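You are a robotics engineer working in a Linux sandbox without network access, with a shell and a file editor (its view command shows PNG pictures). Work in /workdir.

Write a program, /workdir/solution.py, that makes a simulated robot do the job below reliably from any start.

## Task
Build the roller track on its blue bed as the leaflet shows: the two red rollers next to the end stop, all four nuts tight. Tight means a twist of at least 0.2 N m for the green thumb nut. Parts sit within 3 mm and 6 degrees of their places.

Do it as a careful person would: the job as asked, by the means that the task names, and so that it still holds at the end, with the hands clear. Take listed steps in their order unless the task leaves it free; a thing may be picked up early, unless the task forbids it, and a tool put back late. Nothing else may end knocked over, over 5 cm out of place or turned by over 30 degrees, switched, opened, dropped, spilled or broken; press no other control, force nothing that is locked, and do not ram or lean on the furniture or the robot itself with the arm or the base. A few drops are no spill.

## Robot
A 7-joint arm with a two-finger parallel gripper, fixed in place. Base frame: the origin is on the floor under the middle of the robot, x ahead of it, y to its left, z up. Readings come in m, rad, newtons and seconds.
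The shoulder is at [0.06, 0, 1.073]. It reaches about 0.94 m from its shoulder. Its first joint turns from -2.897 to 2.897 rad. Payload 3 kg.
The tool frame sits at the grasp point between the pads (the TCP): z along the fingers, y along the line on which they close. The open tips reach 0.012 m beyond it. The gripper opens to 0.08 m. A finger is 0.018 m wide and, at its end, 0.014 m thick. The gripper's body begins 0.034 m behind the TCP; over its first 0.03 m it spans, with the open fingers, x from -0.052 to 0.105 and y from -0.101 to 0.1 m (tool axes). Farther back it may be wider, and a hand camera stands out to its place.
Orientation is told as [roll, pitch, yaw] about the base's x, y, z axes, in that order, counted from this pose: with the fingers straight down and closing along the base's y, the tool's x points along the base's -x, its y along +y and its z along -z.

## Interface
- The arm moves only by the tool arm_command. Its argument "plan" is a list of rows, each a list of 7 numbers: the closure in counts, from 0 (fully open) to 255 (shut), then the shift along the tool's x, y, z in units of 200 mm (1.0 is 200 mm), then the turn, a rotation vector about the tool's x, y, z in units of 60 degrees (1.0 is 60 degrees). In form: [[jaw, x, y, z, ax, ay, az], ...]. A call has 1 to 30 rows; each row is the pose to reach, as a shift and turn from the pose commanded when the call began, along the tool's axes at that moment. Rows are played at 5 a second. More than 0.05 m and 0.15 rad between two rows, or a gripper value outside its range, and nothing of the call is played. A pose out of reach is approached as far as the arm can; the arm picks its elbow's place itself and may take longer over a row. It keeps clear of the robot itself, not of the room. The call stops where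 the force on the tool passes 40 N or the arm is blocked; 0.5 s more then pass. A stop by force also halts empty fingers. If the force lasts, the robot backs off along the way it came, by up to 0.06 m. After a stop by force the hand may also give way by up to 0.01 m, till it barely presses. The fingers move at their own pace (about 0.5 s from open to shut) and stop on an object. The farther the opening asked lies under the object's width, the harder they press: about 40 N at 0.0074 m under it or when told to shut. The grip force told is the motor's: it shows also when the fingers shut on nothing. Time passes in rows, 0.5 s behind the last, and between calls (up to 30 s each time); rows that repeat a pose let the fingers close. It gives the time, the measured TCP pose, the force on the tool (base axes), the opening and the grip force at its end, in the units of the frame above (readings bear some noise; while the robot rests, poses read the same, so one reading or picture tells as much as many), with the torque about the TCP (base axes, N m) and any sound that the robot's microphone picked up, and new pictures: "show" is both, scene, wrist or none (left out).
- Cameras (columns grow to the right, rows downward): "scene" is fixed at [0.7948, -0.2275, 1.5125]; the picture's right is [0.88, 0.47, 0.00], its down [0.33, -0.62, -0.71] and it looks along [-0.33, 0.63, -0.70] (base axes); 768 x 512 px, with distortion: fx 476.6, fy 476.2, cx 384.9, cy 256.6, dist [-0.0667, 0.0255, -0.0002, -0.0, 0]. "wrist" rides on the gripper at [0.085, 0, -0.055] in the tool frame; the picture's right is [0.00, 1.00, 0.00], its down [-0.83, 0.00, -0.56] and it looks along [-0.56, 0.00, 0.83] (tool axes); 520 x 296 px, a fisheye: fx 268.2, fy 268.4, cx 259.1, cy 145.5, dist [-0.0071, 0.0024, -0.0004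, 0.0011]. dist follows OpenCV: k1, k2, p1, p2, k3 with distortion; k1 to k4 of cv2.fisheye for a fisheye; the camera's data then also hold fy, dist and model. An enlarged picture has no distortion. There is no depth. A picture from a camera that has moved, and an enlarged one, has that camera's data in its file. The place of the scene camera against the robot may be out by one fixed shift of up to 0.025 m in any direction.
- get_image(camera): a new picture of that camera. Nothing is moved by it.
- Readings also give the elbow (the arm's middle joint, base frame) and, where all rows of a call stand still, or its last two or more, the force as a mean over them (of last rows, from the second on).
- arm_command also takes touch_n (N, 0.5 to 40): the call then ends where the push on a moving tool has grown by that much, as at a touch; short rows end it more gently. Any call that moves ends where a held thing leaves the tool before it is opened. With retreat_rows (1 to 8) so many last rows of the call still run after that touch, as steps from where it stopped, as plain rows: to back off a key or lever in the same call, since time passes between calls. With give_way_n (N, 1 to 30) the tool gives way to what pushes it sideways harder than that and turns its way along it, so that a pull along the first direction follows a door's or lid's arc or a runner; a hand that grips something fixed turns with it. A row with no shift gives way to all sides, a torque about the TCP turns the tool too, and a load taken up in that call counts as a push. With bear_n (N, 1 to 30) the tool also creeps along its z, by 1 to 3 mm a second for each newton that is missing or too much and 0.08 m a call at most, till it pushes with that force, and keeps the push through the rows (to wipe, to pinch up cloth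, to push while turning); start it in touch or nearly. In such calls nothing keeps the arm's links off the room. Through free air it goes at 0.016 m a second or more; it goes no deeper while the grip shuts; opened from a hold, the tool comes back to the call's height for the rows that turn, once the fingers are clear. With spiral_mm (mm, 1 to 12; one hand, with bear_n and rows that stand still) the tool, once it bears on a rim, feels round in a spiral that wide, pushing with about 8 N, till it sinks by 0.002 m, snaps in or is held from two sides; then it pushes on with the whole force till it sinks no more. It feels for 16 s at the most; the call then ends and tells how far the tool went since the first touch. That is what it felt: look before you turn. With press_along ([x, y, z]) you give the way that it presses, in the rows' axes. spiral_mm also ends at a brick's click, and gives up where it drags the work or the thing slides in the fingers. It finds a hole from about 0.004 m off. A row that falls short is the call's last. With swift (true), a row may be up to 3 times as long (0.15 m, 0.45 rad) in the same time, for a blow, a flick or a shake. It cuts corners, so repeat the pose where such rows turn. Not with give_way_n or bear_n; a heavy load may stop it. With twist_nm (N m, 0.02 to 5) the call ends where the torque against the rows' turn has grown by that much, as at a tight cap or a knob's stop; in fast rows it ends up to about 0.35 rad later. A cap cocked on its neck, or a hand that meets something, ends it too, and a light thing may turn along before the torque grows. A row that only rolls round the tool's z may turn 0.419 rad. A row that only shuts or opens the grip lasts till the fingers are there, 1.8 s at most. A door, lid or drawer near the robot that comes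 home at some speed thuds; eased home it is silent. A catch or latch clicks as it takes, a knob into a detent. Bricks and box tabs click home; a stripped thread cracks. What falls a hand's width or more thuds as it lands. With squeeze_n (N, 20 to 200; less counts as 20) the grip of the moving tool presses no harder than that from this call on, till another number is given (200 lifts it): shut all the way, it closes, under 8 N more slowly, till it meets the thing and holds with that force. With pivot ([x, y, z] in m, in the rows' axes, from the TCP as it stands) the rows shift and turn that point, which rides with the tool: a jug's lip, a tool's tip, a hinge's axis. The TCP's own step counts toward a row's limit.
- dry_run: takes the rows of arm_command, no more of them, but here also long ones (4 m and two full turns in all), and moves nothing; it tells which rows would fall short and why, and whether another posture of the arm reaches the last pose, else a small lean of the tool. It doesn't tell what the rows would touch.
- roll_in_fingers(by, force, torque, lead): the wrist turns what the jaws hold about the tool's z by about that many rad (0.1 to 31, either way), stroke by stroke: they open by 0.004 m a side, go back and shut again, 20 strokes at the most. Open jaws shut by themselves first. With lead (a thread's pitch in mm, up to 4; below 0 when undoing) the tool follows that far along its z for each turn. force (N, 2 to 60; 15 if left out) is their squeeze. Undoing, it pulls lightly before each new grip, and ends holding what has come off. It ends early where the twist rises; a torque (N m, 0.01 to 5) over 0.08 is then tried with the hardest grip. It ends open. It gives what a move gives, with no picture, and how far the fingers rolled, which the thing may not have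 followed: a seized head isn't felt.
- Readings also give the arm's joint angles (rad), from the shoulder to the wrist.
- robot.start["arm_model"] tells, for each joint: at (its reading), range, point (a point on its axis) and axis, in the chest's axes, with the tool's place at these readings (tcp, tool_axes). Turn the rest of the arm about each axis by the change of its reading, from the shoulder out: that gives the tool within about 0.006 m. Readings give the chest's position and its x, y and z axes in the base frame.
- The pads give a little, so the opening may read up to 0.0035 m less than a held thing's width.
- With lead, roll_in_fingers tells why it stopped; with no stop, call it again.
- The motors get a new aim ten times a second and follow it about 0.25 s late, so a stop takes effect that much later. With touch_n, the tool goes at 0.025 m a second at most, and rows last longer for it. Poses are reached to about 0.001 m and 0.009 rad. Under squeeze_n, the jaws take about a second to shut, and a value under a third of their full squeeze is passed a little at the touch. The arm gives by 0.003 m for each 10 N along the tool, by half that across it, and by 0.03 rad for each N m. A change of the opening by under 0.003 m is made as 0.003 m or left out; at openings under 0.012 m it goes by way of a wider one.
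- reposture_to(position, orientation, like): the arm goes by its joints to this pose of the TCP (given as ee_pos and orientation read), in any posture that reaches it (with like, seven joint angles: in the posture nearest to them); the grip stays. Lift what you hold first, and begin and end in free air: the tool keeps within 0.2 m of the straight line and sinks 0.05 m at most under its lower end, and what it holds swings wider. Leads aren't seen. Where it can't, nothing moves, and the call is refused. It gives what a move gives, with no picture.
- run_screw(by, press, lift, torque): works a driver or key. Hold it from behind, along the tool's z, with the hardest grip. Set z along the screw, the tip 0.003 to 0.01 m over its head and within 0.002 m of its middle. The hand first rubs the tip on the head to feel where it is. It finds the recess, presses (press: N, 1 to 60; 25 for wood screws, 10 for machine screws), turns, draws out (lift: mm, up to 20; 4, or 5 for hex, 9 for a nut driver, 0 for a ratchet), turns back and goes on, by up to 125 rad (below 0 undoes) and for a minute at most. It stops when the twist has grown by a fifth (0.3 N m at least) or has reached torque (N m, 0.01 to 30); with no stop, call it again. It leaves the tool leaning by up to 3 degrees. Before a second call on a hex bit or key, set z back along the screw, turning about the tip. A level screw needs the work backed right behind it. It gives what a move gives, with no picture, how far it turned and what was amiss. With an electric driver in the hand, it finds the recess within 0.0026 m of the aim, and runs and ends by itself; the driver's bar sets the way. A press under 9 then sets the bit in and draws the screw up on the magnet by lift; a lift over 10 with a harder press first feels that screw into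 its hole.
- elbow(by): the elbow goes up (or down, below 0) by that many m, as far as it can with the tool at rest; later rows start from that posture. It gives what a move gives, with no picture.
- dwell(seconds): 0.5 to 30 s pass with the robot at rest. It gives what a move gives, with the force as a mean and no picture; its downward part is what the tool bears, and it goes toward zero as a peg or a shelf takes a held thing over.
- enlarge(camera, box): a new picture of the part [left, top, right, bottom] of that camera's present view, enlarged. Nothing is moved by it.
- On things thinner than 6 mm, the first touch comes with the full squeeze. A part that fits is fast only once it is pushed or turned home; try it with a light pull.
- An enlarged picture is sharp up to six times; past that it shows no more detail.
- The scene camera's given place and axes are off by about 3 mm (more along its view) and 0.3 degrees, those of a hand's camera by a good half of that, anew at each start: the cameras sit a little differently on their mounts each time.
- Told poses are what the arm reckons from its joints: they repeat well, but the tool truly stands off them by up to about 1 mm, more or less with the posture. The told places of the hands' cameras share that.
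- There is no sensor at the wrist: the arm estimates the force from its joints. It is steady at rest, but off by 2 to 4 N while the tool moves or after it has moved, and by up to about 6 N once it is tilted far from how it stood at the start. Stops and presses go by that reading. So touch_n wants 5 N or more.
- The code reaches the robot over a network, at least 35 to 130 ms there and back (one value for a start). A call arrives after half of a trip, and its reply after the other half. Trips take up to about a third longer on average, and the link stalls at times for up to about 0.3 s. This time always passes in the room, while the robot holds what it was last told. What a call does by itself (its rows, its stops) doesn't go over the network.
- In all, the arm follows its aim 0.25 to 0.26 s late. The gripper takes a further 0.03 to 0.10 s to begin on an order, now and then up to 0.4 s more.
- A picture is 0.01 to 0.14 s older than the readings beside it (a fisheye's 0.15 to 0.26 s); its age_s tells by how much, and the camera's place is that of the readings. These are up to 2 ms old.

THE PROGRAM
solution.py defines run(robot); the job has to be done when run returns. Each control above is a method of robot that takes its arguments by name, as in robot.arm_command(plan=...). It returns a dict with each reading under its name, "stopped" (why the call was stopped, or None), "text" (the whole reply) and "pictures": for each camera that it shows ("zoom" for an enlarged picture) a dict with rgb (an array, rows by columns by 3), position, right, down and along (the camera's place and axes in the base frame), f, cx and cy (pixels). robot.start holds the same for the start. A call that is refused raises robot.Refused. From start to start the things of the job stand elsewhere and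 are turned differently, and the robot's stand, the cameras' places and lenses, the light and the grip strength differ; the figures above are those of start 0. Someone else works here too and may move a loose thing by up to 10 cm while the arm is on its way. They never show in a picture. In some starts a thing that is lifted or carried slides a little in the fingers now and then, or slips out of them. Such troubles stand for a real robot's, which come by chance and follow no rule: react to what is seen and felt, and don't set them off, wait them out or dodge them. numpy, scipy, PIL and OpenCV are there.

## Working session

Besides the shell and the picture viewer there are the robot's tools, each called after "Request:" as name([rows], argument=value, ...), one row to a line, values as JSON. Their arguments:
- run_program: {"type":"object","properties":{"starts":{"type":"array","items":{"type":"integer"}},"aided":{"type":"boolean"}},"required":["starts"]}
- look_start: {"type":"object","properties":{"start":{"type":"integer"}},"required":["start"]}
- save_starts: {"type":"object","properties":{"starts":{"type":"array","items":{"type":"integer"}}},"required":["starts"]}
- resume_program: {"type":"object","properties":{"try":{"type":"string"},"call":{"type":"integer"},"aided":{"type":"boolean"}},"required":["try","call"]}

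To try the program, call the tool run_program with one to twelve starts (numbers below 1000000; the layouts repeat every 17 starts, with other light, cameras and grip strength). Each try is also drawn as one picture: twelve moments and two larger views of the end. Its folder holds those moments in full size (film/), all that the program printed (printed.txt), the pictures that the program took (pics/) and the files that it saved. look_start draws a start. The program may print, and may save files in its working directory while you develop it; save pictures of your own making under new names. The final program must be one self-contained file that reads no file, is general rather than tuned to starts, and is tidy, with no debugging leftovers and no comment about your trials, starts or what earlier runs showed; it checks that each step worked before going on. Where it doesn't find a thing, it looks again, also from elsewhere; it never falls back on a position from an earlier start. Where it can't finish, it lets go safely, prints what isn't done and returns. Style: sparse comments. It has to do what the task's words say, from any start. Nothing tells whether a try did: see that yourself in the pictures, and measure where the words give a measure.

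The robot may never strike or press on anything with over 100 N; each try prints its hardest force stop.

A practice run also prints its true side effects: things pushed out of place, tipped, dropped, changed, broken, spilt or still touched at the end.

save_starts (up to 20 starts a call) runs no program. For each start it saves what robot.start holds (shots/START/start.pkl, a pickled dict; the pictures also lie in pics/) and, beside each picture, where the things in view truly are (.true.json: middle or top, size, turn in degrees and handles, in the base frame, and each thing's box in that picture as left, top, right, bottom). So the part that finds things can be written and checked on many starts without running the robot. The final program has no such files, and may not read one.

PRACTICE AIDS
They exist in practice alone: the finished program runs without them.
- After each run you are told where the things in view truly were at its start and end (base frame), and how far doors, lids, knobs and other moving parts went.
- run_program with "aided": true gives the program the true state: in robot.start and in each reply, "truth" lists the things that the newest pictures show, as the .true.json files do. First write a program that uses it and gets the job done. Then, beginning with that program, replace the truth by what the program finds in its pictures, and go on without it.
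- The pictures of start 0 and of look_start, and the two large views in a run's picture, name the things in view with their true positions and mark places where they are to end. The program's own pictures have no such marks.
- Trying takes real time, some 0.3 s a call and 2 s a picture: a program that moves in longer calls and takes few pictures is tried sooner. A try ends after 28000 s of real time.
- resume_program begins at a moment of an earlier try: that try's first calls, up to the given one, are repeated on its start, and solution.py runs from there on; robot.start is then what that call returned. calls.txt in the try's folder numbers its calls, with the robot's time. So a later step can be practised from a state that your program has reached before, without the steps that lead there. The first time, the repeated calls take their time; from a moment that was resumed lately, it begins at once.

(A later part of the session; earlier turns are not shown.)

View /workdir/tmp/a.png

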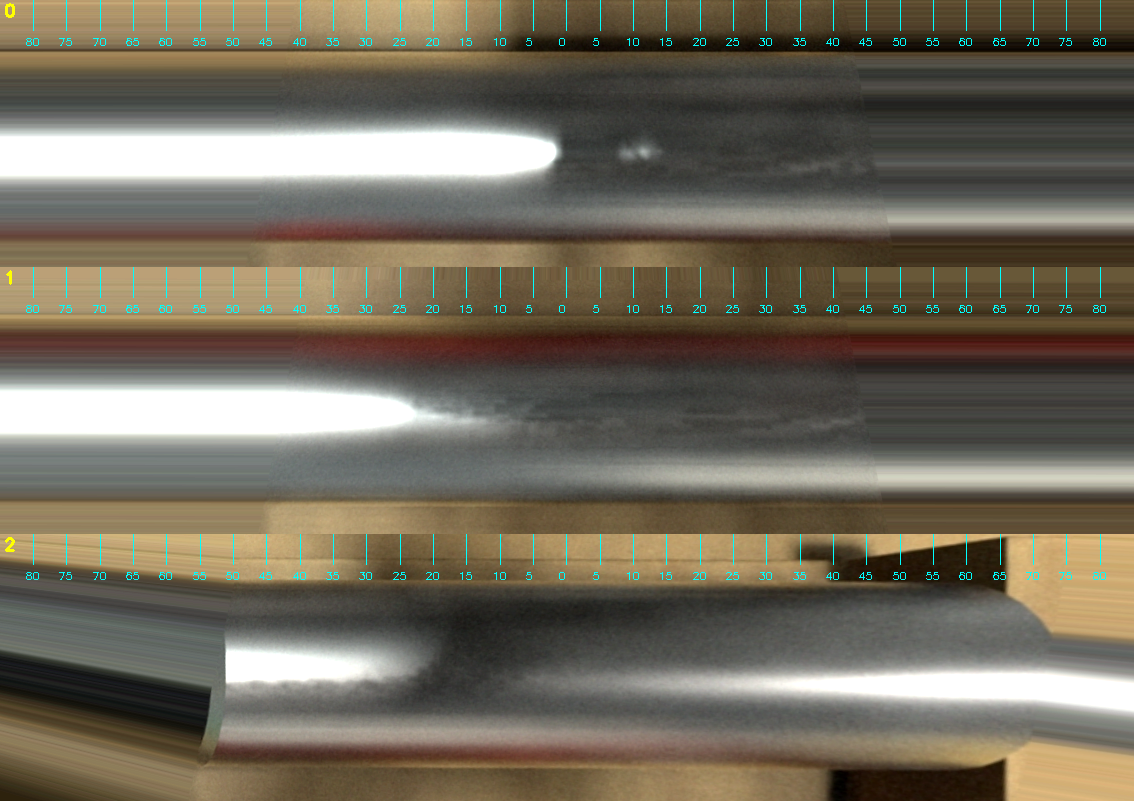

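```bash
cd /workdir && ls -la . src dev runs | head -120 && cat build.sh
```

```text
.:
total 60
drwxr-xr-x 10 agent agent  4096 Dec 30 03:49 .
drwxr-xr-x 22 root  root   4096 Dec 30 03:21 ..
drwxr-xr-x  2 agent agent  4096 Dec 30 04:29 __pycache__
-rwxr-xr-x  1 agent agent   146 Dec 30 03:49 build.sh
drwxr-xr-x  2 agent agent  4096 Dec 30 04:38 dev
drwxr-xr-x  2 agent agent  4096 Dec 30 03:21 pics
drwxr-xr-x 32 agent agent  4096 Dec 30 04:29 runs
drwxr-xr-x 19 agent agent  4096 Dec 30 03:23 shots
-rw-r--r--  1 agent agent 10916 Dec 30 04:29 solution.py
drwxr-xr-x  2 agent agent  4096 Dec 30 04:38 src
drwxr-xr-x  3 agent agent  4096 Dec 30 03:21 start0
drwxr-xr-x  2 agent agent  4096 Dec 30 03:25 tmp

dev:
total 104
drwxr-xr-x  2 agent agent 4096 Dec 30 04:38 .
drwxr-xr-x 10 agent agent 4096 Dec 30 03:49 ..
-rw-r--r--  1 agent agent 1815 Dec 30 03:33 cal.py
-rw-r--r--  1 agent agent  493 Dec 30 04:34 data.py
-rw-r--r--  1 agent agent 1000 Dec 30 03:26 e1.py
-rw-r--r--  1 agent agent 1081 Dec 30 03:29 e2.py
-rw-r--r--  1 agent agent 1516 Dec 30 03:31 e3.py
-rw-r--r--  1 agent agent 1804 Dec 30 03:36 e4.py
-rw-r--r--  1 agent agent 1688 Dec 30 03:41 e5.py
-rw-r--r--  1 agent agent 1378 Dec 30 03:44 e6.py
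-rw-r--r--  1 agent agent 1544 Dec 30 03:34 geo.py
-rw-r--r--  1 agent agent 4208 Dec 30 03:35 geo2.py
-rw-r--r--  1 agent agent  474 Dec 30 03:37 geo3.py
-rw-r--r--  1 agent agent  988 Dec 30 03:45 hand.py
-rw-r--r--  1 agent agent 2556 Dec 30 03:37 leaf.py
-rw-r--r--  1 agent agent 3239 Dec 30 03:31 lib0.py
-rw-r--r--  1 agent agent 1007 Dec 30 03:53 logarm.py
-rw-r--r--  1 agent agent 3061 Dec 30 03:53 m1.py
-rw-r--r--  1 agent agent 1396 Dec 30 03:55 m2.py
-rw-r--r--  1 agent agent 1976 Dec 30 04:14 m3.py
-rw-r--r--  1 agent agent  996 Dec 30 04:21 m4.py
-rw-r--r--  1 agent agent 2600 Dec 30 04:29 m5.py
-rw-r--r--  1 agent agent  699 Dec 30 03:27 mont.py
-rw-r--r--  1 agent agent 2562 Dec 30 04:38 t_fit.py
-rw-r--r--  1 agent agent 1555 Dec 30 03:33 vis0.py

runs:
total 128
drwxr-xr-x 32 agent agent 4096 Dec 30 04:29 .
drwxr-xr-x 10 agent agent 4096 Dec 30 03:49 ..
drwxr-xr-x  4 agent agent 4096 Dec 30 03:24 002_start3
drwxr-xr-x  4 agent agent 4096 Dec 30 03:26 003_start3
drwxr-xr-x  4 agent agent 4096 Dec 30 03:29 004_start3
drwxr-xr-x  4 agent agent 4096 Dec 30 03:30 005_start3
drwxr-xr-x  4 agent agent 4096 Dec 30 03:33 006_start7
drwxr-xr-x  4 agent agent 4096 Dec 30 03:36 007_start7
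drwxr-xr-x  4 agent agent 4096 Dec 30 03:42 008_start107
drwxr-xr-x  4 agent agent 4096 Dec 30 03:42 008_start125
drwxr-xr-x  4 agent agent 4096 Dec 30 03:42 008_start144
drwxr-xr-x  4 agent agent 4096 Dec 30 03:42 008_start163
drwxr-xr-x  4 agent agent 4096 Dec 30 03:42 008_start17
drwxr-xr-x  4 agent agent 4096 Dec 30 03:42 008_start35
drwxr-xr-x  4 agent agent 4096 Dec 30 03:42 008_start53
drwxr-xr-x  4 agent agent 4096 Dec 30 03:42 008_start71
drwxr-xr-x  4 agent agent 4096 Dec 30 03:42 008_start89
drwxr-xr-x  4 agent agent 4096 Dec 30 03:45 009_start4
drwxr-xr-x  4 agent agent 4096 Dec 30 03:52 010_start7
drwxr-xr-x  4 agent agent 4096 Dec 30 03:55 011_start7
drwxr-xr-x  4 agent agent 4096 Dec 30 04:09 012_start7
drwxr-xr-x  4 agent agent 4096 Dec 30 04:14 013_start7
drwxr-xr-x  4 agent agent 4096 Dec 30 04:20 014_start7
drwxr-xr-x  4 agent agent 4096 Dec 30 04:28 015_start7
drwxr-xr-x  4 agent agent 4096 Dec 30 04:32 016_start201
drwxr-xr-x  4 agent agent 4096 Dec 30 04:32 016_start202
drwxr-xr-x  4 agent agent 4096 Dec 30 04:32 016_start203
drwxr-xr-x  4 agent agent 4096 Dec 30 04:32 016_start204
drwxr-xr-x  4 agent agent 4096 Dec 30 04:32 016_start205
drwxr-xr-x  4 agent agent 4096 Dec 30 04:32 016_start206
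drwxr-xr-x  4 agent agent 4096 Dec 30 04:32 016_start207
drwxr-xr-x  4 agent agent 4096 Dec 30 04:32 016_start208

src:
total 44
drwxr-xr-x  2 agent agent 4096 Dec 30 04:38 .
drwxr-xr-x 10 agent agent 4096 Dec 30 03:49 ..
-rw-r--r--  1 agent agent 1176 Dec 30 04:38 10_head.py
-rw-r--r--  1 agent agent 6150 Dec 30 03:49 20_arm.py
-rw-r--r--  1 agent agent 2623 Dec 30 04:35 30_view.py
-rw-r--r--  1 agent agent 8562 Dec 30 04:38 40_shapes.py
-rw-r--r--  1 agent agent 5685 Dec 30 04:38 50_fit.py
#!/bin/bash
# usage: build.sh [dev tails...]
cd /workdir; cat src/*.py "$@" > solution.py; python3 -m py_compile solution.py && wc -l solution.py
```

```bash
cd /workdir && cat src/10_head.py src/20_arm.py src/30_view.py
```

```text
"""Builds the roller track: rollers, keeper bars, spacers, guide rails, nuts, end stop."""
import itertools
import math
from dataclasses import dataclass, field

import cv2
import numpy as np
from scipy.ndimage import gaussian_filter1d
from scipy.optimize import least_squares
from scipy.spatial.transform import Rotation

MM = 0.001
X, Y, Z = np.eye(3)
DOWN = np.diag([-1.0, 1.0, -1.0])
SHOULDER = np.array([0.06, 0.0, 1.073])
NOMINAL_BENCH = 0.74


def turn(vector):
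    return Rotation.from_rotvec(vector).as_matrix()


def rotvec(matrix):
    return Rotation.from_matrix(matrix).as_rotvec()


def heading(angle):
    return np.array([math.cos(angle), math.sin(angle), 0.0])


def angle_of(vector):
    return math.atan2(vector[1], vector[0])


def azimuth(point):
    return angle_of(point - SHOULDER)


def wrap(angle, period=2 * math.pi):
    return (angle + period / 2) % period - period / 2


def flat(vector):
    return math.hypot(vector[0], vector[1])


def unit(vectors):
    return vectors / np.maximum(np.linalg.norm(vectors, axis=-1, keepdims=True), 1e-12)


def tool_axes(yaw, tilt=(0.0, 0.0)):
    return turn(yaw * Z) @ DOWN @ turn([tilt[0], tilt[1], 0.0])


# ---------------------------------------------------------------- arm

class Trouble(Exception):
    """A step did not work out; the caller may look again and retry."""


YAW_RANGE = (-1.85, 3.4)
ROW_STEP, ROW_TURN = 0.045, 0.14


def split_axes(axes):
    """The tool's lean from the vertical, as a rotation vector, and its yaw."""
    hinge = np.cross(-Z, axes[:, 2])
    lean = unit(hinge) * math.atan2(np.linalg.norm(hinge), -axes[2, 2])
    return lean, angle_of(-(turn(-lean) @ axes)[:, 0])


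def wrist_yaw(pos, axes):
    middle = sum(YAW_RANGE) / 2
    return middle + wrap(split_axes(axes)[1] - azimuth(pos) - middle)


def spare_reach(pos, axes):
    """How much farther the wrist could stretch at this pose of the tool."""
    along = axes[:, 2]
    outward = heading(azimuth(pos - 0.207 * along))
    wrist = pos - 0.207 * along - 0.088 * unit(outward - (outward @ along) * along)
    return 0.719 - np.linalg.norm(wrist - SHOULDER)


def reachable(pos, axes, margin=0.008):
    return (spare_reach(pos, axes) >= margin and flat(pos - SHOULDER) > 0.3
            and YAW_RANGE[0] <= wrist_yaw(pos, axes) <= YAW_RANGE[1])


def straight(start, end, step=ROW_STEP, turn_step=ROW_TURN):
    shift, spin = end[0] - start[0], rotvec(start[1].T @ end[1])
    count = max(1, math.ceil(max(np.linalg.norm(shift) / step, np.linalg.norm(spin) / turn_step)))
    return [(start[0] + shift * k / count, start[1] @ turn(spin * k / count)) for k in range(1, count + 1)]


def swing(start, end):
    """Poses along an arc round the shoulder, with the wrist turning inside its range."""
    def polar(pos, axes):
        lean = turn(-azimuth(pos) * Z) @ split_axes(axes)[0]
        return np.array([flat(pos - SHOULDER), azimuth(pos), pos[2], wrist_yaw(pos, axes), lean[0], lean[1]])

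    def pose(radius, bearing, height, yaw, *lean):
        pos = SHOULDER * [1, 1, 0] + radius * heading(bearing) + height * Z
        return pos, turn(bearing * Z) @ turn([*lean, 0.0]) @ tool_axes(yaw)

    first, last = polar(*start), polar(*end)
    change = last - first
    length = math.hypot(change[0], change[1] * max(first[0], last[0]), change[2])
    spin = math.hypot(change[1] + change[3], flat(change[4:]) + abs(change[1]) * max(flat(first[4:]), flat(last[4:])))
    count = max(1, math.ceil(max(length / ROW_STEP, spin / ROW_TURN)))
    return [pose(*(first + change * k / count)) for k in range(1, count + 1)]


class Arm:
    """Moves in the base frame. Rows count from the commanded pose, so that is tracked."""

    def __init__(self, robot):
        self.robot = robot
        self.jaw = 0.0
        self.read(robot.start)
        self.aim = self.pos, self.axes

    def read(self, reply):
        self.reply = reply
        self.pos = np.array(reply["ee_pos"], float)
        self.axes = Rotation.from_euler("xyz", reply["orientation"]).as_matrix() @ DOWN
        self.opening = float(reply["opening"])
        self.force = np.array(reply["ft_force"], float)
        return reply

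    def call(self, name, **arguments):
        try:
            return self.read(getattr(self.robot, name)(**arguments))
        except self.robot.Refused as refusal:
            raise Trouble(f"{name} was refused: {refusal}") from refusal

    def play(self, poses, **options):
        """Runs through the poses; returns why the arm stopped, or None."""
        while poses:
            origin, axes = self.aim
            rows = []
            for pos, target in poses[:30]:
                spin = rotvec(axes.T @ target)
                rows.append([self.jaw, *(axes.T @ (pos - origin) / 0.2), *(spin * 3 / math.pi)])
                if np.linalg.norm(spin) > 2.8:
                    break
            reply = self.call("arm_command", plan=np.array(rows, float).tolist(), **options)
            if reply["stopped"]:
                self.aim = self.pos, self.axes
                return reply["stopped"]
            self.aim, poses = poses[len(rows) - 1], poses[len(rows):]
        return None

    def free(self, poses, settle=3):
        """A move through free air. At rest there, the readings correct the tracked aim."""
        stopped = self.play(poses + poses[-1:] * settle)
        if stopped:
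            raise Trouble(f"the arm was stopped: {stopped}")
        if settle:
            shift, spin = self.pos - self.aim[0], rotvec(self.axes @ self.aim[1].T)
            if np.linalg.norm(shift) > 1.1 * MM or np.linalg.norm(spin) > 0.01:
                self.aim = self.pos, self.axes

    def move(self, pos, axes=None, settle=3, step=ROW_STEP, turn_step=ROW_TURN):
        end = np.asarray(pos, float), self.aim[1] if axes is None else axes
        self.free(straight(self.aim, end, step, turn_step), settle)

    def shift(self, offset, settle=3, step=ROW_STEP):
        self.move(self.aim[0] + offset, settle=settle, step=step)

    def trim(self, pos, axes, tries=3):
        """Repeats a short move until the tool reads as near to the pose as its steps allow."""
        for _ in range(tries):
            shift, spin = pos - self.pos, rotvec(axes @ self.axes.T)
            if np.linalg.norm(shift) < 0.75 * MM and np.linalg.norm(spin) < 0.0065:
                return
            self.aim = self.pos, self.axes
            self.move(pos, axes)

    def travel(self, pos, axes, height, settle=3):
        """Up to the given height, across and down to the pose."""
        def raised(pose):
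            return np.array([pose[0][0], pose[0][1], max(pose[0][2], height)]), pose[1]

        start, end = self.aim, (np.asarray(pos, float), axes)
        poses = straight(start, raised(start)) + swing(raised(start), raised(end)) + straight(raised(end), end)
        self.free(poses, settle)

    def touch(self, offset, force=6.0, step=0.004):
        """Moves by the offset until something is touched; returns whether it was."""
        end = self.aim[0] + offset, self.aim[1]
        return bool(self.play(straight(self.aim, end, step) + [end], touch_n=force))

    def set_opening(self, opening, **options):
        self.jaw = float(np.clip(255 * (1 - opening / 0.08), 0, 255))
        self.play([self.aim] * 3, **options)
        return self.opening

# ---------------------------------------------------------------- pictures

def sample(image, pixels):
    """Bilinear values of the image at pixel places of any shape."""
    places = pixels.reshape(-1, 2).astype(np.float32)
    count = len(places)
    places = np.pad(places, ((0, -count % 1024 if count else 1024), (0, 0))).reshape(-1, 1024, 2)
    values = cv2.remap(image, places, None, cv2.INTER_LINEAR, borderMode=cv2.BORDER_REPLICATE)
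    return values.reshape(-1, *image.shape[2:])[:count].reshape(pixels.shape[:-1] + image.shape[2:])


class View:
    """A picture with its camera; mount is the correction of that camera's told pose."""

    def __init__(self, picture, mount=np.zeros(6), fingers=()):
        self.rgb = picture["rgb"]
        self.size = np.array(self.rgb.shape[1::-1])
        self.focal = np.array([picture["f"], picture.get("fy", picture["f"])])
        self.centre = np.array([picture["cx"], picture["cy"]])
        self.model, self.dist = picture.get("model"), picture.get("dist")
        left, _, right = np.linalg.svd(np.c_[picture["right"], picture["down"], picture["along"]])
        self.told = np.array(picture["position"], float), left @ right
        self.fingers = list(fingers)
        self.remount(mount)

    def remount(self, mount):
        self.eye = self.told[0] + self.told[1] @ mount[:3]
        self.axes = self.told[1] @ turn(mount[3:])

    def project(self, points):
        local = (points - self.eye) @ self.axes
        across, depth = local[..., :2], local[..., 2:]
        radius = np.maximum(np.linalg.norm(across, axis=-1, keepdims=True), 1e-9)
        if self.model == "fisheye":
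            angle = np.arctan2(radius, depth)
            scale = angle * np.polyval([*self.dist[::-1], 1.0], angle ** 2) / radius
        else:
            scale = 1 / np.maximum(depth, 1e-6)
            if self.dist is not None:
                scale = scale * np.polyval([self.dist[1], self.dist[0], 1.0], np.minimum((radius * scale) ** 2, 2.0))
        return across * scale * self.focal + self.centre

    def frames(self, points, border=3):
        pixels = self.project(points)
        return ((pixels >= border) & (pixels <= self.size - 1 - border)).all(axis=-1)

    def pixel_size(self, points):
        return np.linalg.norm(points - self.eye, axis=-1) / self.focal[0]

    def tones(self, blur):
        """Log brightness, red against green and blue against green."""
        red, green, blue = np.moveaxis(np.log(cv2.GaussianBlur(self.rgb.astype(np.float32), (0, 0), blur) + 4), 2, 0)
        return np.dstack([(red + green + blue) / 3, red - green, blue - green])
```

```bash
cd /workdir && cat src/40_shapes.py src/50_fit.py
```

```text
# ---------------------------------------------------------------- shapes (given in mm)

def line(start, end):
    start, end = np.array(start) * MM, np.array(end) * MM
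    count = max(2, round(np.linalg.norm(end - start) / MM))
    points = start + (np.arange(count)[:, None] + 0.5) / count * (end - start)
    return np.c_[points, np.tile(unit(end - start), (count, 1))]


def ring(centre, radius, axis=2):
    angles = np.linspace(0, 2 * math.pi, max(28, round(7 * radius)), endpoint=False)[:, None]
    first, second = np.eye(3)[[(axis + 1) % 3, (axis + 2) % 3]]
    points = (np.array(centre) + radius * (np.cos(angles) * first + np.sin(angles) * second)) * MM
    return np.c_[points, np.cos(angles) * second - np.sin(angles) * first]


class Solid:
    """A box or, with an axis, the cylinder that fits in it."""

    def __init__(self, low, high, axis=None):
        self.low, self.high = np.sort([low, high], axis=0) * MM
        self.centre, self.half = (self.low + self.high) / 2, (self.high - self.low) / 2
        self.axis = axis
        if axis is not None:
            self.across, self.radius = 1 - np.eye(3)[axis], self.half[axis - 1]

    def hides(self, eye, points, grow):
        rays = points - eye
        with np.errstate(all="ignore"):
            first, second = (self.low - grow - eye) / rays, (self.high + grow - eye) / rays
            near, far = np.minimum(first, second).max(axis=1), np.maximum(first, second).min(axis=1)
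            if self.axis is not None:
                offset, rays = (eye - self.centre) * self.across, rays * self.across
                square, middle = (rays ** 2).sum(axis=1), -rays @ offset
                root = np.sqrt(middle ** 2 - square * (offset @ offset - (self.radius + grow) ** 2))
                near, far = np.maximum(near, (middle - root) / square), np.minimum(far, (middle + root) / square)
            return (near < far) & (near < 1) & (far > 0)

    def creases(self):
        low, high = self.low / MM, self.high / MM
        if self.axis is not None:
            ends = [np.where(self.across, self.centre / MM, end) for end in (low, high)]
            return [ring(end, self.radius / MM, self.axis) for end in ends]
        corners = list(itertools.product(*zip(low, high)))
        return [line(a, b) for a, b in itertools.combinations(corners, 2) if np.count_nonzero(np.subtract(a, b)) == 1]

    def flanks(self, eye):
        """The two lines along which a cylinder turns away from the eye."""
        along, toward = 1 - self.across, (eye - self.centre) * self.across
        near = min(self.radius / np.linalg.norm(toward), 1.0)
        sideways = np.cross(along, unit(toward)) * math.sqrt(1 - near ** 2)
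        middles = [self.centre + self.radius * (near * unit(toward) + sign * sideways) for sign in (1, -1)]
        return [line((middle - along * self.half) / MM, (middle + along * self.half) / MM) for middle in middles]

    def skin(self, spacing):
        steps = [np.linspace(-half, half, 1 + math.ceil(2 * half / spacing)) for half in self.half]
        faces = [np.stack(np.meshgrid(*[s[[0, -1]] if k == axis else s for k, s in enumerate(steps)]), -1).reshape(-1, 3)
                 for axis in range(3)]
        points = np.vstack(faces)
        if self.axis is not None:
            radii = np.linalg.norm(points * self.across, axis=1, keepdims=True)
            points = np.where(self.across, points * self.radius / np.maximum(radii, self.radius), points)
        return self.centre + points


def block(length, width, height):
    return Solid((-length / 2, -width / 2, -height / 2), (length / 2, width / 2, height / 2))


def post(x, y, radius, foot, top):
    return Solid((x - radius, y - radius, foot), (x + radius, y + radius, top), axis=2)


def shaft(radius, start, end):
    return Solid((start, -radius, -radius), (end, radius, radius), axis=0)


def bores(radius, height, places=(0,)):
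    return [ring((x, 0, z), radius) for x in places for z in (-height / 2, height / 2)]


class Kind:
    """A sort of thing: its colour, its solids, and the edges by which it is known."""

    def __init__(self, name, colour, solids, marks=(), creased=None):
        self.name, self.colour, self.solids = name, colour, solids
        creases = [edge for solid in (solids if creased is None else creased) for edge in solid.creases()]
        self.edges = np.vstack([np.empty((0, 6)), *marks, *creases])
        self.skin = np.vstack([solid.skin(2 * MM) for solid in solids])
        self.half = solids[0].half


def roller_kind(name, colour):
    body, caps, axle = shaft(14, -56, 56), shaft(11, -59, 59), shaft(3, -76, 76)
    return Kind(name, colour, [body, caps, axle], creased=[caps, axle],
                marks=[ring((x, 0, 0), 13.5, axis=0) for x in (-56, 56)])


SLOTS = (-115, -69, -23, 23, 69, 115)
STUDS = ((-142, -68), (-142, 68), (142, -68), (142, 68))
PINS = ((173.2, -30), (173.2, 30))


def bed_kind():
    walls = [Solid((-155, side * 61, 8), (155, side * 75, 38)) for side in (-1, 1)]
    plates = [Solid((-155, -75, 0), (-124, 75, 8)), Solid((124, -75, 0), (187.7, 75, 8))]
    posts = [post(x, y, 3, 38, 86) for x, y in STUDS] + [post(x, y, 4, 8, 37) for x, y in PINS]
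    marks = [ring((x, y, z), radius) for x, y in STUDS for z, radius in ((87, 2), (86, 3))]
    marks += [ring((x, y, z), radius) for x, y in PINS for z, radius in ((38, 3), (37, 4))]
    breaks = [-155, *(slot + side * 5.5 for slot in SLOTS for side in (-1, 1)), 155]
    for y in (-75, -61, 61, 75):
        marks += [line((start, y, 38), (end, y, 38)) for start, end in zip(breaks[::2], breaks[1::2])]
        marks += [line((x, y, 8), (x, y, 38)) for x in (-155, 155)] + [line((-124, y, 8), (124, y, 8))]
    for side in (-1, 1):
        marks += [line((x, side * 61, 38), (x, side * 75, 38)) for x in breaks]
        marks += [line((155, side * 75, 8), (187.7, side * 75, 8))]
    marks += [line((x, -y, 8), (x, y, 8)) for x, y in ((-155, 61), (-124, 61), (124, 61), (187.7, 75))]
    return Kind("bed", "blue", walls + plates + posts, marks, creased=[])


BED = bed_kind()
STEEL = roller_kind("steel roller", "grey")
RED = roller_kind("red roller", "red")
KEEPER = Kind("keeper bar", "grey", [block(310, 14, 6)], bores(3.75, 6, (-142, 142)))
RAIL = Kind("guide rail", "yellow", [block(310, 14, 12)], bores(3.75, 12, (-142, 142)))
SPACER = Kind("spacer", "grey", [post(0, 0, 7, -9, 9)], bores(3.5, 18))
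NUT = Kind("thumb nut", "green", [post(0, 0, 12.6, -7, 7)], bores(3.3, 14) + bores(7.5, 14))
STOP = Kind("end stop", "black", [block(100, 22, 60)], bores(4.75, 60, (-30, 30)))
LEAFLET = Kind("leaflet", "grey", [Solid((-215, 0, -1), (215, 307, 0))])
ROLLERS, BARS, RINGS = (STEEL, RED), (KEEPER, RAIL), (SPACER, NUT)


@dataclass(eq=False)
class Part:
    kind: Kind
    pos: np.ndarray
    axes: np.ndarray

    def world(self, points):
        return self.pos + np.asarray(points) @ self.axes.T

    def at(self, *millimetres):
        return self.world(np.array(millimetres) * MM)

    def local(self, points):
        return (points - self.pos) @ self.axes

    def moved(self, twist):
        return Part(self.kind, self.pos + twist[:3], turn(twist[3:]) @ self.axes)

    def hides(self, eye, points, grow):
        eye, points = self.local(eye), self.local(points)
        return np.any([solid.hides(eye, points, grow) for solid in self.kind.solids], axis=0)

    def outline(self, view, others=(), most=400):
        """The edge points that the view shows, with their directions, in the part's own frame."""
        eye = self.local(view.eye)
        flanks = [edge for solid in self.kind.solids if solid.axis is not None for edge in solid.flanks(eye)]
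        edges = np.vstack([self.kind.edges, *flanks])
        points = self.world(edges[:, :3])
        lowest = self.world(self.kind.skin[::7])[:, 2].min()
        edges = edges[view.frames(points, 6) & (points[:, 2] > lowest + 1.5 * MM)]
        edges = edges[~self.hides(view.eye, self.world(edges[:, :3]), -0.25 * MM)]
        for other in (*view.fingers, *others):
            edges = edges[~other.hides(view.eye, self.world(edges[:, :3]), 0.7 * MM)]
        return edges[::1 + len(edges) // most]


def fingers_at(pos, axes, opening):
    """The two fingers, as far as they come into the hand camera's pictures."""
    gap = opening / 2 / MM
    solids = [Solid((-10.5, side * gap, top), (10.5, side * (gap + thick), tip))
              for side in (-1, 1) for top, tip, thick in ((-6, 12.5, 15), (-15, -6, 21), (-34, -15, 27))]
    return Part(Kind("fingers", None, solids, creased=[]), pos, axes)

# ---------------------------------------------------------------- fitting shapes to pictures

def edge_normals(view, part, edges):
    points = part.world(edges[:, :3])
    pixels = view.project(points)
    along = unit(view.project(points + 1e-4 * edges[:, 3:] @ part.axes.T) - pixels)
    return points, pixels, along[:, ::-1] * [1, -1]


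def match_edges(view, part, edges, reach):
    """For each model edge point the picture's edge across it: pixel, normal and contrast."""
    points, pixels, normals = edge_normals(view, part, edges)
    reach = max(2.5, reach / np.median(view.pixel_size(points)))
    offsets = np.linspace(-reach - 3, reach + 3, 41)
    step = offsets[1] - offsets[0]
    across = pixels[:, None] + offsets[:, None] * normals[:, None]
    image = view.rgb.astype(np.float32)
    profiles = np.mean([sample(image, across + side * normals[:, None, ::-1] * [1, -1]) for side in (-2, -1, 0, 1, 2)], axis=0)
    slope = np.linalg.norm(gaussian_filter1d(profiles, max(1.0 / step, 0.8), axis=1, order=1), axis=2)
    slope *= 3 / max(step, 0.3) ** 0.5 / step ** 0.5 / (profiles.mean(axis=(1, 2))[:, None] + 12)
    peaks = (slope[:, 1:-1] >= slope[:, :-2]) & (slope[:, 1:-1] >= slope[:, 2:])
    best = 1 + (np.sqrt(slope[:, 1:-1]) * peaks * np.exp(-(offsets[1:-1] / reach) ** 2)).argmax(axis=1)
    before, peak, after = (slope[np.arange(len(best)), best + k] for k in (-1, 0, 1))
    offset = offsets[best] + step * np.clip(0.5 * (before - after) / np.minimum(before - 2 * peak + after, -1e-9), -1, 1)
    return pixels + offset[:, None] * normals, normals, peak


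def edge_evidence(view, part, edges, twists, blur):
    """How well the picture's edges follow the outline after each of the twists."""
    points, _, normals = edge_normals(view, part, edges)
    blur = max(0.8, blur / np.median(view.pixel_size(points)))
    image = cv2.GaussianBlur(view.rgb.astype(np.float32), (0, 0), blur)
    down, right = np.gradient(image, axis=(0, 1)) * (2.5 * blur / (image.mean(axis=2, keepdims=True) + 12))
    tensor = np.dstack([(right * right).sum(axis=2), (right * down).sum(axis=2), (down * down).sum(axis=2)])
    places = points + twists[:, None, :3] + np.cross(twists[:, None, 3:], points - part.pos)
    found = sample(tensor.astype(np.float32), view.project(places))
    across = (found * np.c_[normals[:, 0] ** 2, 2 * normals.prod(axis=1), normals[:, 1] ** 2]).sum(axis=2)
    along = found[..., 0] + found[..., 2] - across
    strength = np.maximum(np.sqrt(np.maximum(across, 0)) - np.sqrt(np.maximum(along, 0)), 0)
    return (strength / (strength + 0.25)).sum(axis=1)


def freedoms(shift, spin=(0, 0, 0), axes=np.eye(3)):
    """The twists, one to a row, by which a pose may be off: mm along and degrees about the axes."""
    twists = np.zeros((6, 6))
    twists[:3, :3], twists[3:, 3:] = (axes * shift).T * MM, (axes * np.radians(spin)).T
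    return twists[np.any(twists, axis=1)]


def fit(part, views, free, others=()):
    """The part moved onto the views' edges, and the share of its outline that they bear out."""
    start = part
    sights = [(view, edges) for view in views if len(edges := part.outline(view, others, 200)) > 10]
    if not sights:
        return part, 0.0
    arms = np.vstack([edges[:, :3] for _, edges in sights]) @ part.axes.T
    sweeps = np.linalg.norm(free[:, None, :3] + np.cross(free[:, None, 3:], arms), axis=2).max(axis=1)
    amounts, ranges = np.zeros(len(free)), 2.0 * sweeps * (sweeps >= np.sort(sweeps)[-3:][0])
    pixel = min(view.pixel_size(part.world(edges[:, :3])).mean() for view, edges in sights)
    finest = max(0.8 * MM, 1.2 * pixel)
    while ranges.max() > 1.5 * finest:
        step = max(finest, ranges.max() / 6)
        steps = [np.arange(-int(span / step), int(span / step) + 1) * step / max(sweep, 1e-9) for span, sweep in zip(ranges, sweeps)]
        grid = np.array(list(itertools.product(*steps)))
        scores = sum(edge_evidence(view, part, edges, grid @ free, 0.6 * step) for view, edges in sights)
        amounts += grid[(scores * (1 - 0.015 * ((grid + amounts) ** 2).sum(axis=1))).argmax()]
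        part, ranges = start.moved(amounts @ free), np.minimum(ranges, 1.4 * step)
    for reach in (2.0, 1.2, 0.8, 0.6):
        rows, misses, scales, contrasts = [], [], [], []
        for view, _ in sights:
            edges = part.outline(view, others)
            if len(edges):
                pixels, normals, contrast = match_edges(view, part, edges, reach * finest)
                points = part.world(edges[:, :3])
                here, size = view.project(points), view.pixel_size(points)
                nudged = view.project(points + 0.01 * (free[:, None, :3] + np.cross(free[:, None, 3:], points - part.pos)))
                rows.append((((nudged - here) * normals).sum(axis=2) * size).T / 0.01)
                misses.append(((pixels - here) * normals).sum(axis=1) * size)
                scales.append(np.maximum(0.2 * MM, 0.7 * size))
                contrasts.append(contrast)
        if not rows:
            return part, 0.0
        rows, misses, scales, contrasts = map(np.concatenate, (rows, misses, scales, contrasts))
        change = np.zeros(len(free))
        for width in (2.0 * reach, 1.5 * reach, max(reach, 1.0)):
            weights = np.clip(contrasts / 0.3 - 0.15, 0, 1) / (1 + ((misses - rows @ change) / scales / width) ** 2)
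            weights *= 0.15 / scales ** 2
            change = np.linalg.solve(rows.T * weights @ rows + np.eye(len(free)), rows.T * weights @ misses - amounts)
        amounts += change
        part = start.moved(amounts @ free)
    return part, float(np.mean((np.abs(misses - rows @ change) < 2 * scales) & (contrasts > 0.1)))
```

```bash
cd /workdir && cat dev/logarm.py dev/data.py dev/t_fit.py dev/mont.py
```

```text
# ---- dev logging
import pickle
LOG = open('log.txt', 'w')
def fm(v, d=1): return '(' + ' '.join(f'{x:.{d}f}' for x in np.ravel(v)) + ')'
def say(*a): print(*a, file=LOG, flush=True)
_call = Arm.call
def _logged(self, name, **arguments):
    r = _call(self, name, **arguments)
    opts = ' '.join(f'{k}={v:.3g}' if isinstance(v, float) else f'{k}={v}' for k, v in arguments.items() if k != 'plan')
    extra = [l for l in r['text'].split('\n') if not l.startswith(('time', 'ee_pos', 'orientation', 'ft_', 'opening', 'grip_force', 'joint', 'elbow', 'chest', 'mean force', 'stopped in', 'stops so far'))]
    why = (r['stopped'] or '').replace('the force on the tool changed by as much as was asked', 'TOUCH').split('; the commanded')[0].replace('stopped in ', '')
    say(f"  .t{r['time']:.0f} {name[:4]}{len(arguments.get('plan', []))} {opts} p{fm(self.pos * 1e3)} F{fm(self.force)} T{fm(r['ft_torque'], 2)} op{self.opening * 1e3:.1f}/{r['grip_force']:.0f} {why}", *extra)
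    return r
Arm.call = _logged
import pickle, glob, cv2, numpy as np, sys, math, time
sys.path.insert(0,'/workdir/dev')
from mont import mont
def load(d):
    L=pickle.load(open(d+'/log.pkl','rb'))
    for c in L:
        if 'rgb' in c and c['rgb'].ndim<3: c['rgb']=cv2.imdecode(c['rgb'],1)
    return L
DS=['/workdir/runs/008_start%d'%s for s in (17,35,53,71,89,107,125,144,163)]
def src(*names):
    return ''.join(open(f).read() for f in sorted(glob.glob('/workdir/src/*.py')) if not names or any(n in f for n in names))
exec(open('/workdir/dev/data.py').read()); exec(src())
np.set_printoptions(precision=2,suppress=True,linewidth=200)
KN={'steel':STEEL,'red':RED,'keeper':KEEPER,'rail':RAIL,'spacer':SPACER,'stop':STOP,'nut':NUT,'bed':BED}
def from_truth(t):
    k=[v for n,v in KN.items() if n in t['name']][0]; y=math.radians(t['yaw']+(90 if k in (STEEL,RED,STOP) else 0)); p=np.array(t['centre'],float)
    if k is BED: p[2]=.74; p-=0.0162*heading(y)
    return Part(k,p,turn(y*Z))
def mkview(c,k=np.zeros(6)):
    return View(c,k,[fingers_at(c['ee'],c['R'],c['opening'] or .08)] if c.get('cam')=='wrist' else [])
def draw(v,parts,others=(),s=1):
    im=np.ascontiguousarray(np.clip(v.rgb[...,::-1]*(110/max(v.rgb.mean(),40)),0,255).astype(np.uint8))
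    if s!=1: im=cv2.resize(im,None,fx=s,fy=s,interpolation=cv2.INTER_CUBIC)
    for p in parts:
        e=p.outline(v,[o for o in others if o is not p],300)
        if not len(e): continue
        px,n,c=match_edges(v,p,e,.6e-3); q=v.project(p.world(e[:,:3]))
        ok=(np.linalg.norm(px-q,axis=1)<2*np.maximum(.2e-3/v.pixel_size(p.world(e[:,:3])),.7))&(c>.1)
        for (x,y),o in zip(q,ok): cv2.circle(im,(int(((x+.5)*s-.5)*16),int(((y+.5)*s-.5)*16)),12,(0,255,0) if o else (0,0,255),-1,cv2.LINE_AA,4)
    return im
if __name__=='__main__':
  rng=np.random.default_rng(0); ims=[]
  for d in DS:
    L=load(d); P=[from_truth(t) for t in L[0]['truth']]; out=[]
    for c in L:
        tag=c.get('tag')
        if tag in ('steel','steellow','red','keeperend','railend','stop','spacer','spacerlow','bed'):
            k=KN[tag.replace('low','').replace('end','')]; v=mkview(c)
            X_=c.get('X',c['ee']); p=min([p for p in P if p.kind is k],key=lambda p:np.linalg.norm(p.world(k.skin[::9])-X_,axis=1).min())
            if not v.frames(np.array(X_)[None]).all() and k is not BED: continue
            free=freedoms((4,4,0),(0,0,0 if k is SPACER else .6 if k in BARS+(BED,) else 2))
            t=time.time(); R=[fit(p.moved(np.r_[rng.uniform(-2,2,2)*MM,0,0,0,0]),[v],free,[o for o in P if o is not p]) for _ in range(3)]
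            pt=p.local(np.array(X_)) if k in BARS else np.zeros(3)
            pos=np.array([r[0].world(pt) for r in R])
            out.append(f"{tag}{np.round((pos[0]-p.world(pt))[:2]*1e3,1)}s{np.ptp(pos,axis=0).max()*1e3:.1f}q{R[0][1]:.2f}")
            if d==DS[1]: im=draw(v,[R[0][0]],P[:0]); ims.append(cv2.resize(im,None,fx=400/520,fy=400/520,interpolation=cv2.INTER_AREA))
    print(d[-3:],' '.join(out).replace('  ',' '),f'{(time.time()-t)/3:.2f}s')
  mont(ims[:9],'/workdir/tmp/a.png',3)
import sys,cv2,numpy as np,pickle
def mont(ims,out,cols=3,labels=None):
    h=max(i.shape[0] for i in ims); w=max(i.shape[1] for i in ims)
    rows=(len(ims)+cols-1)//cols
    M=np.zeros((rows*h,cols*w,3),np.uint8)
    for k,i in enumerate(ims):
        M[k//cols*h:k//cols*h+i.shape[0],k%cols*w:k%cols*w+i.shape[1]]=i
        cv2.putText(M,str(labels[k] if labels else k),(k%cols*w+4,k//cols*h+16),0,0.55,(0,255,255),2)
    cv2.imwrite(out,M)
if __name__=='__main__':
    L=pickle.load(open(sys.argv[1],'rb'))
    idx=eval(sys.argv[2]) if len(sys.argv)>2 else range(len(L))
    idx=list(idx)
    mont([L[i]['rgb'][...,::-1] for i in idx],'tmp/a.png',int(sys.argv[3]) if len(sys.argv)>3 else 3,idx)
```

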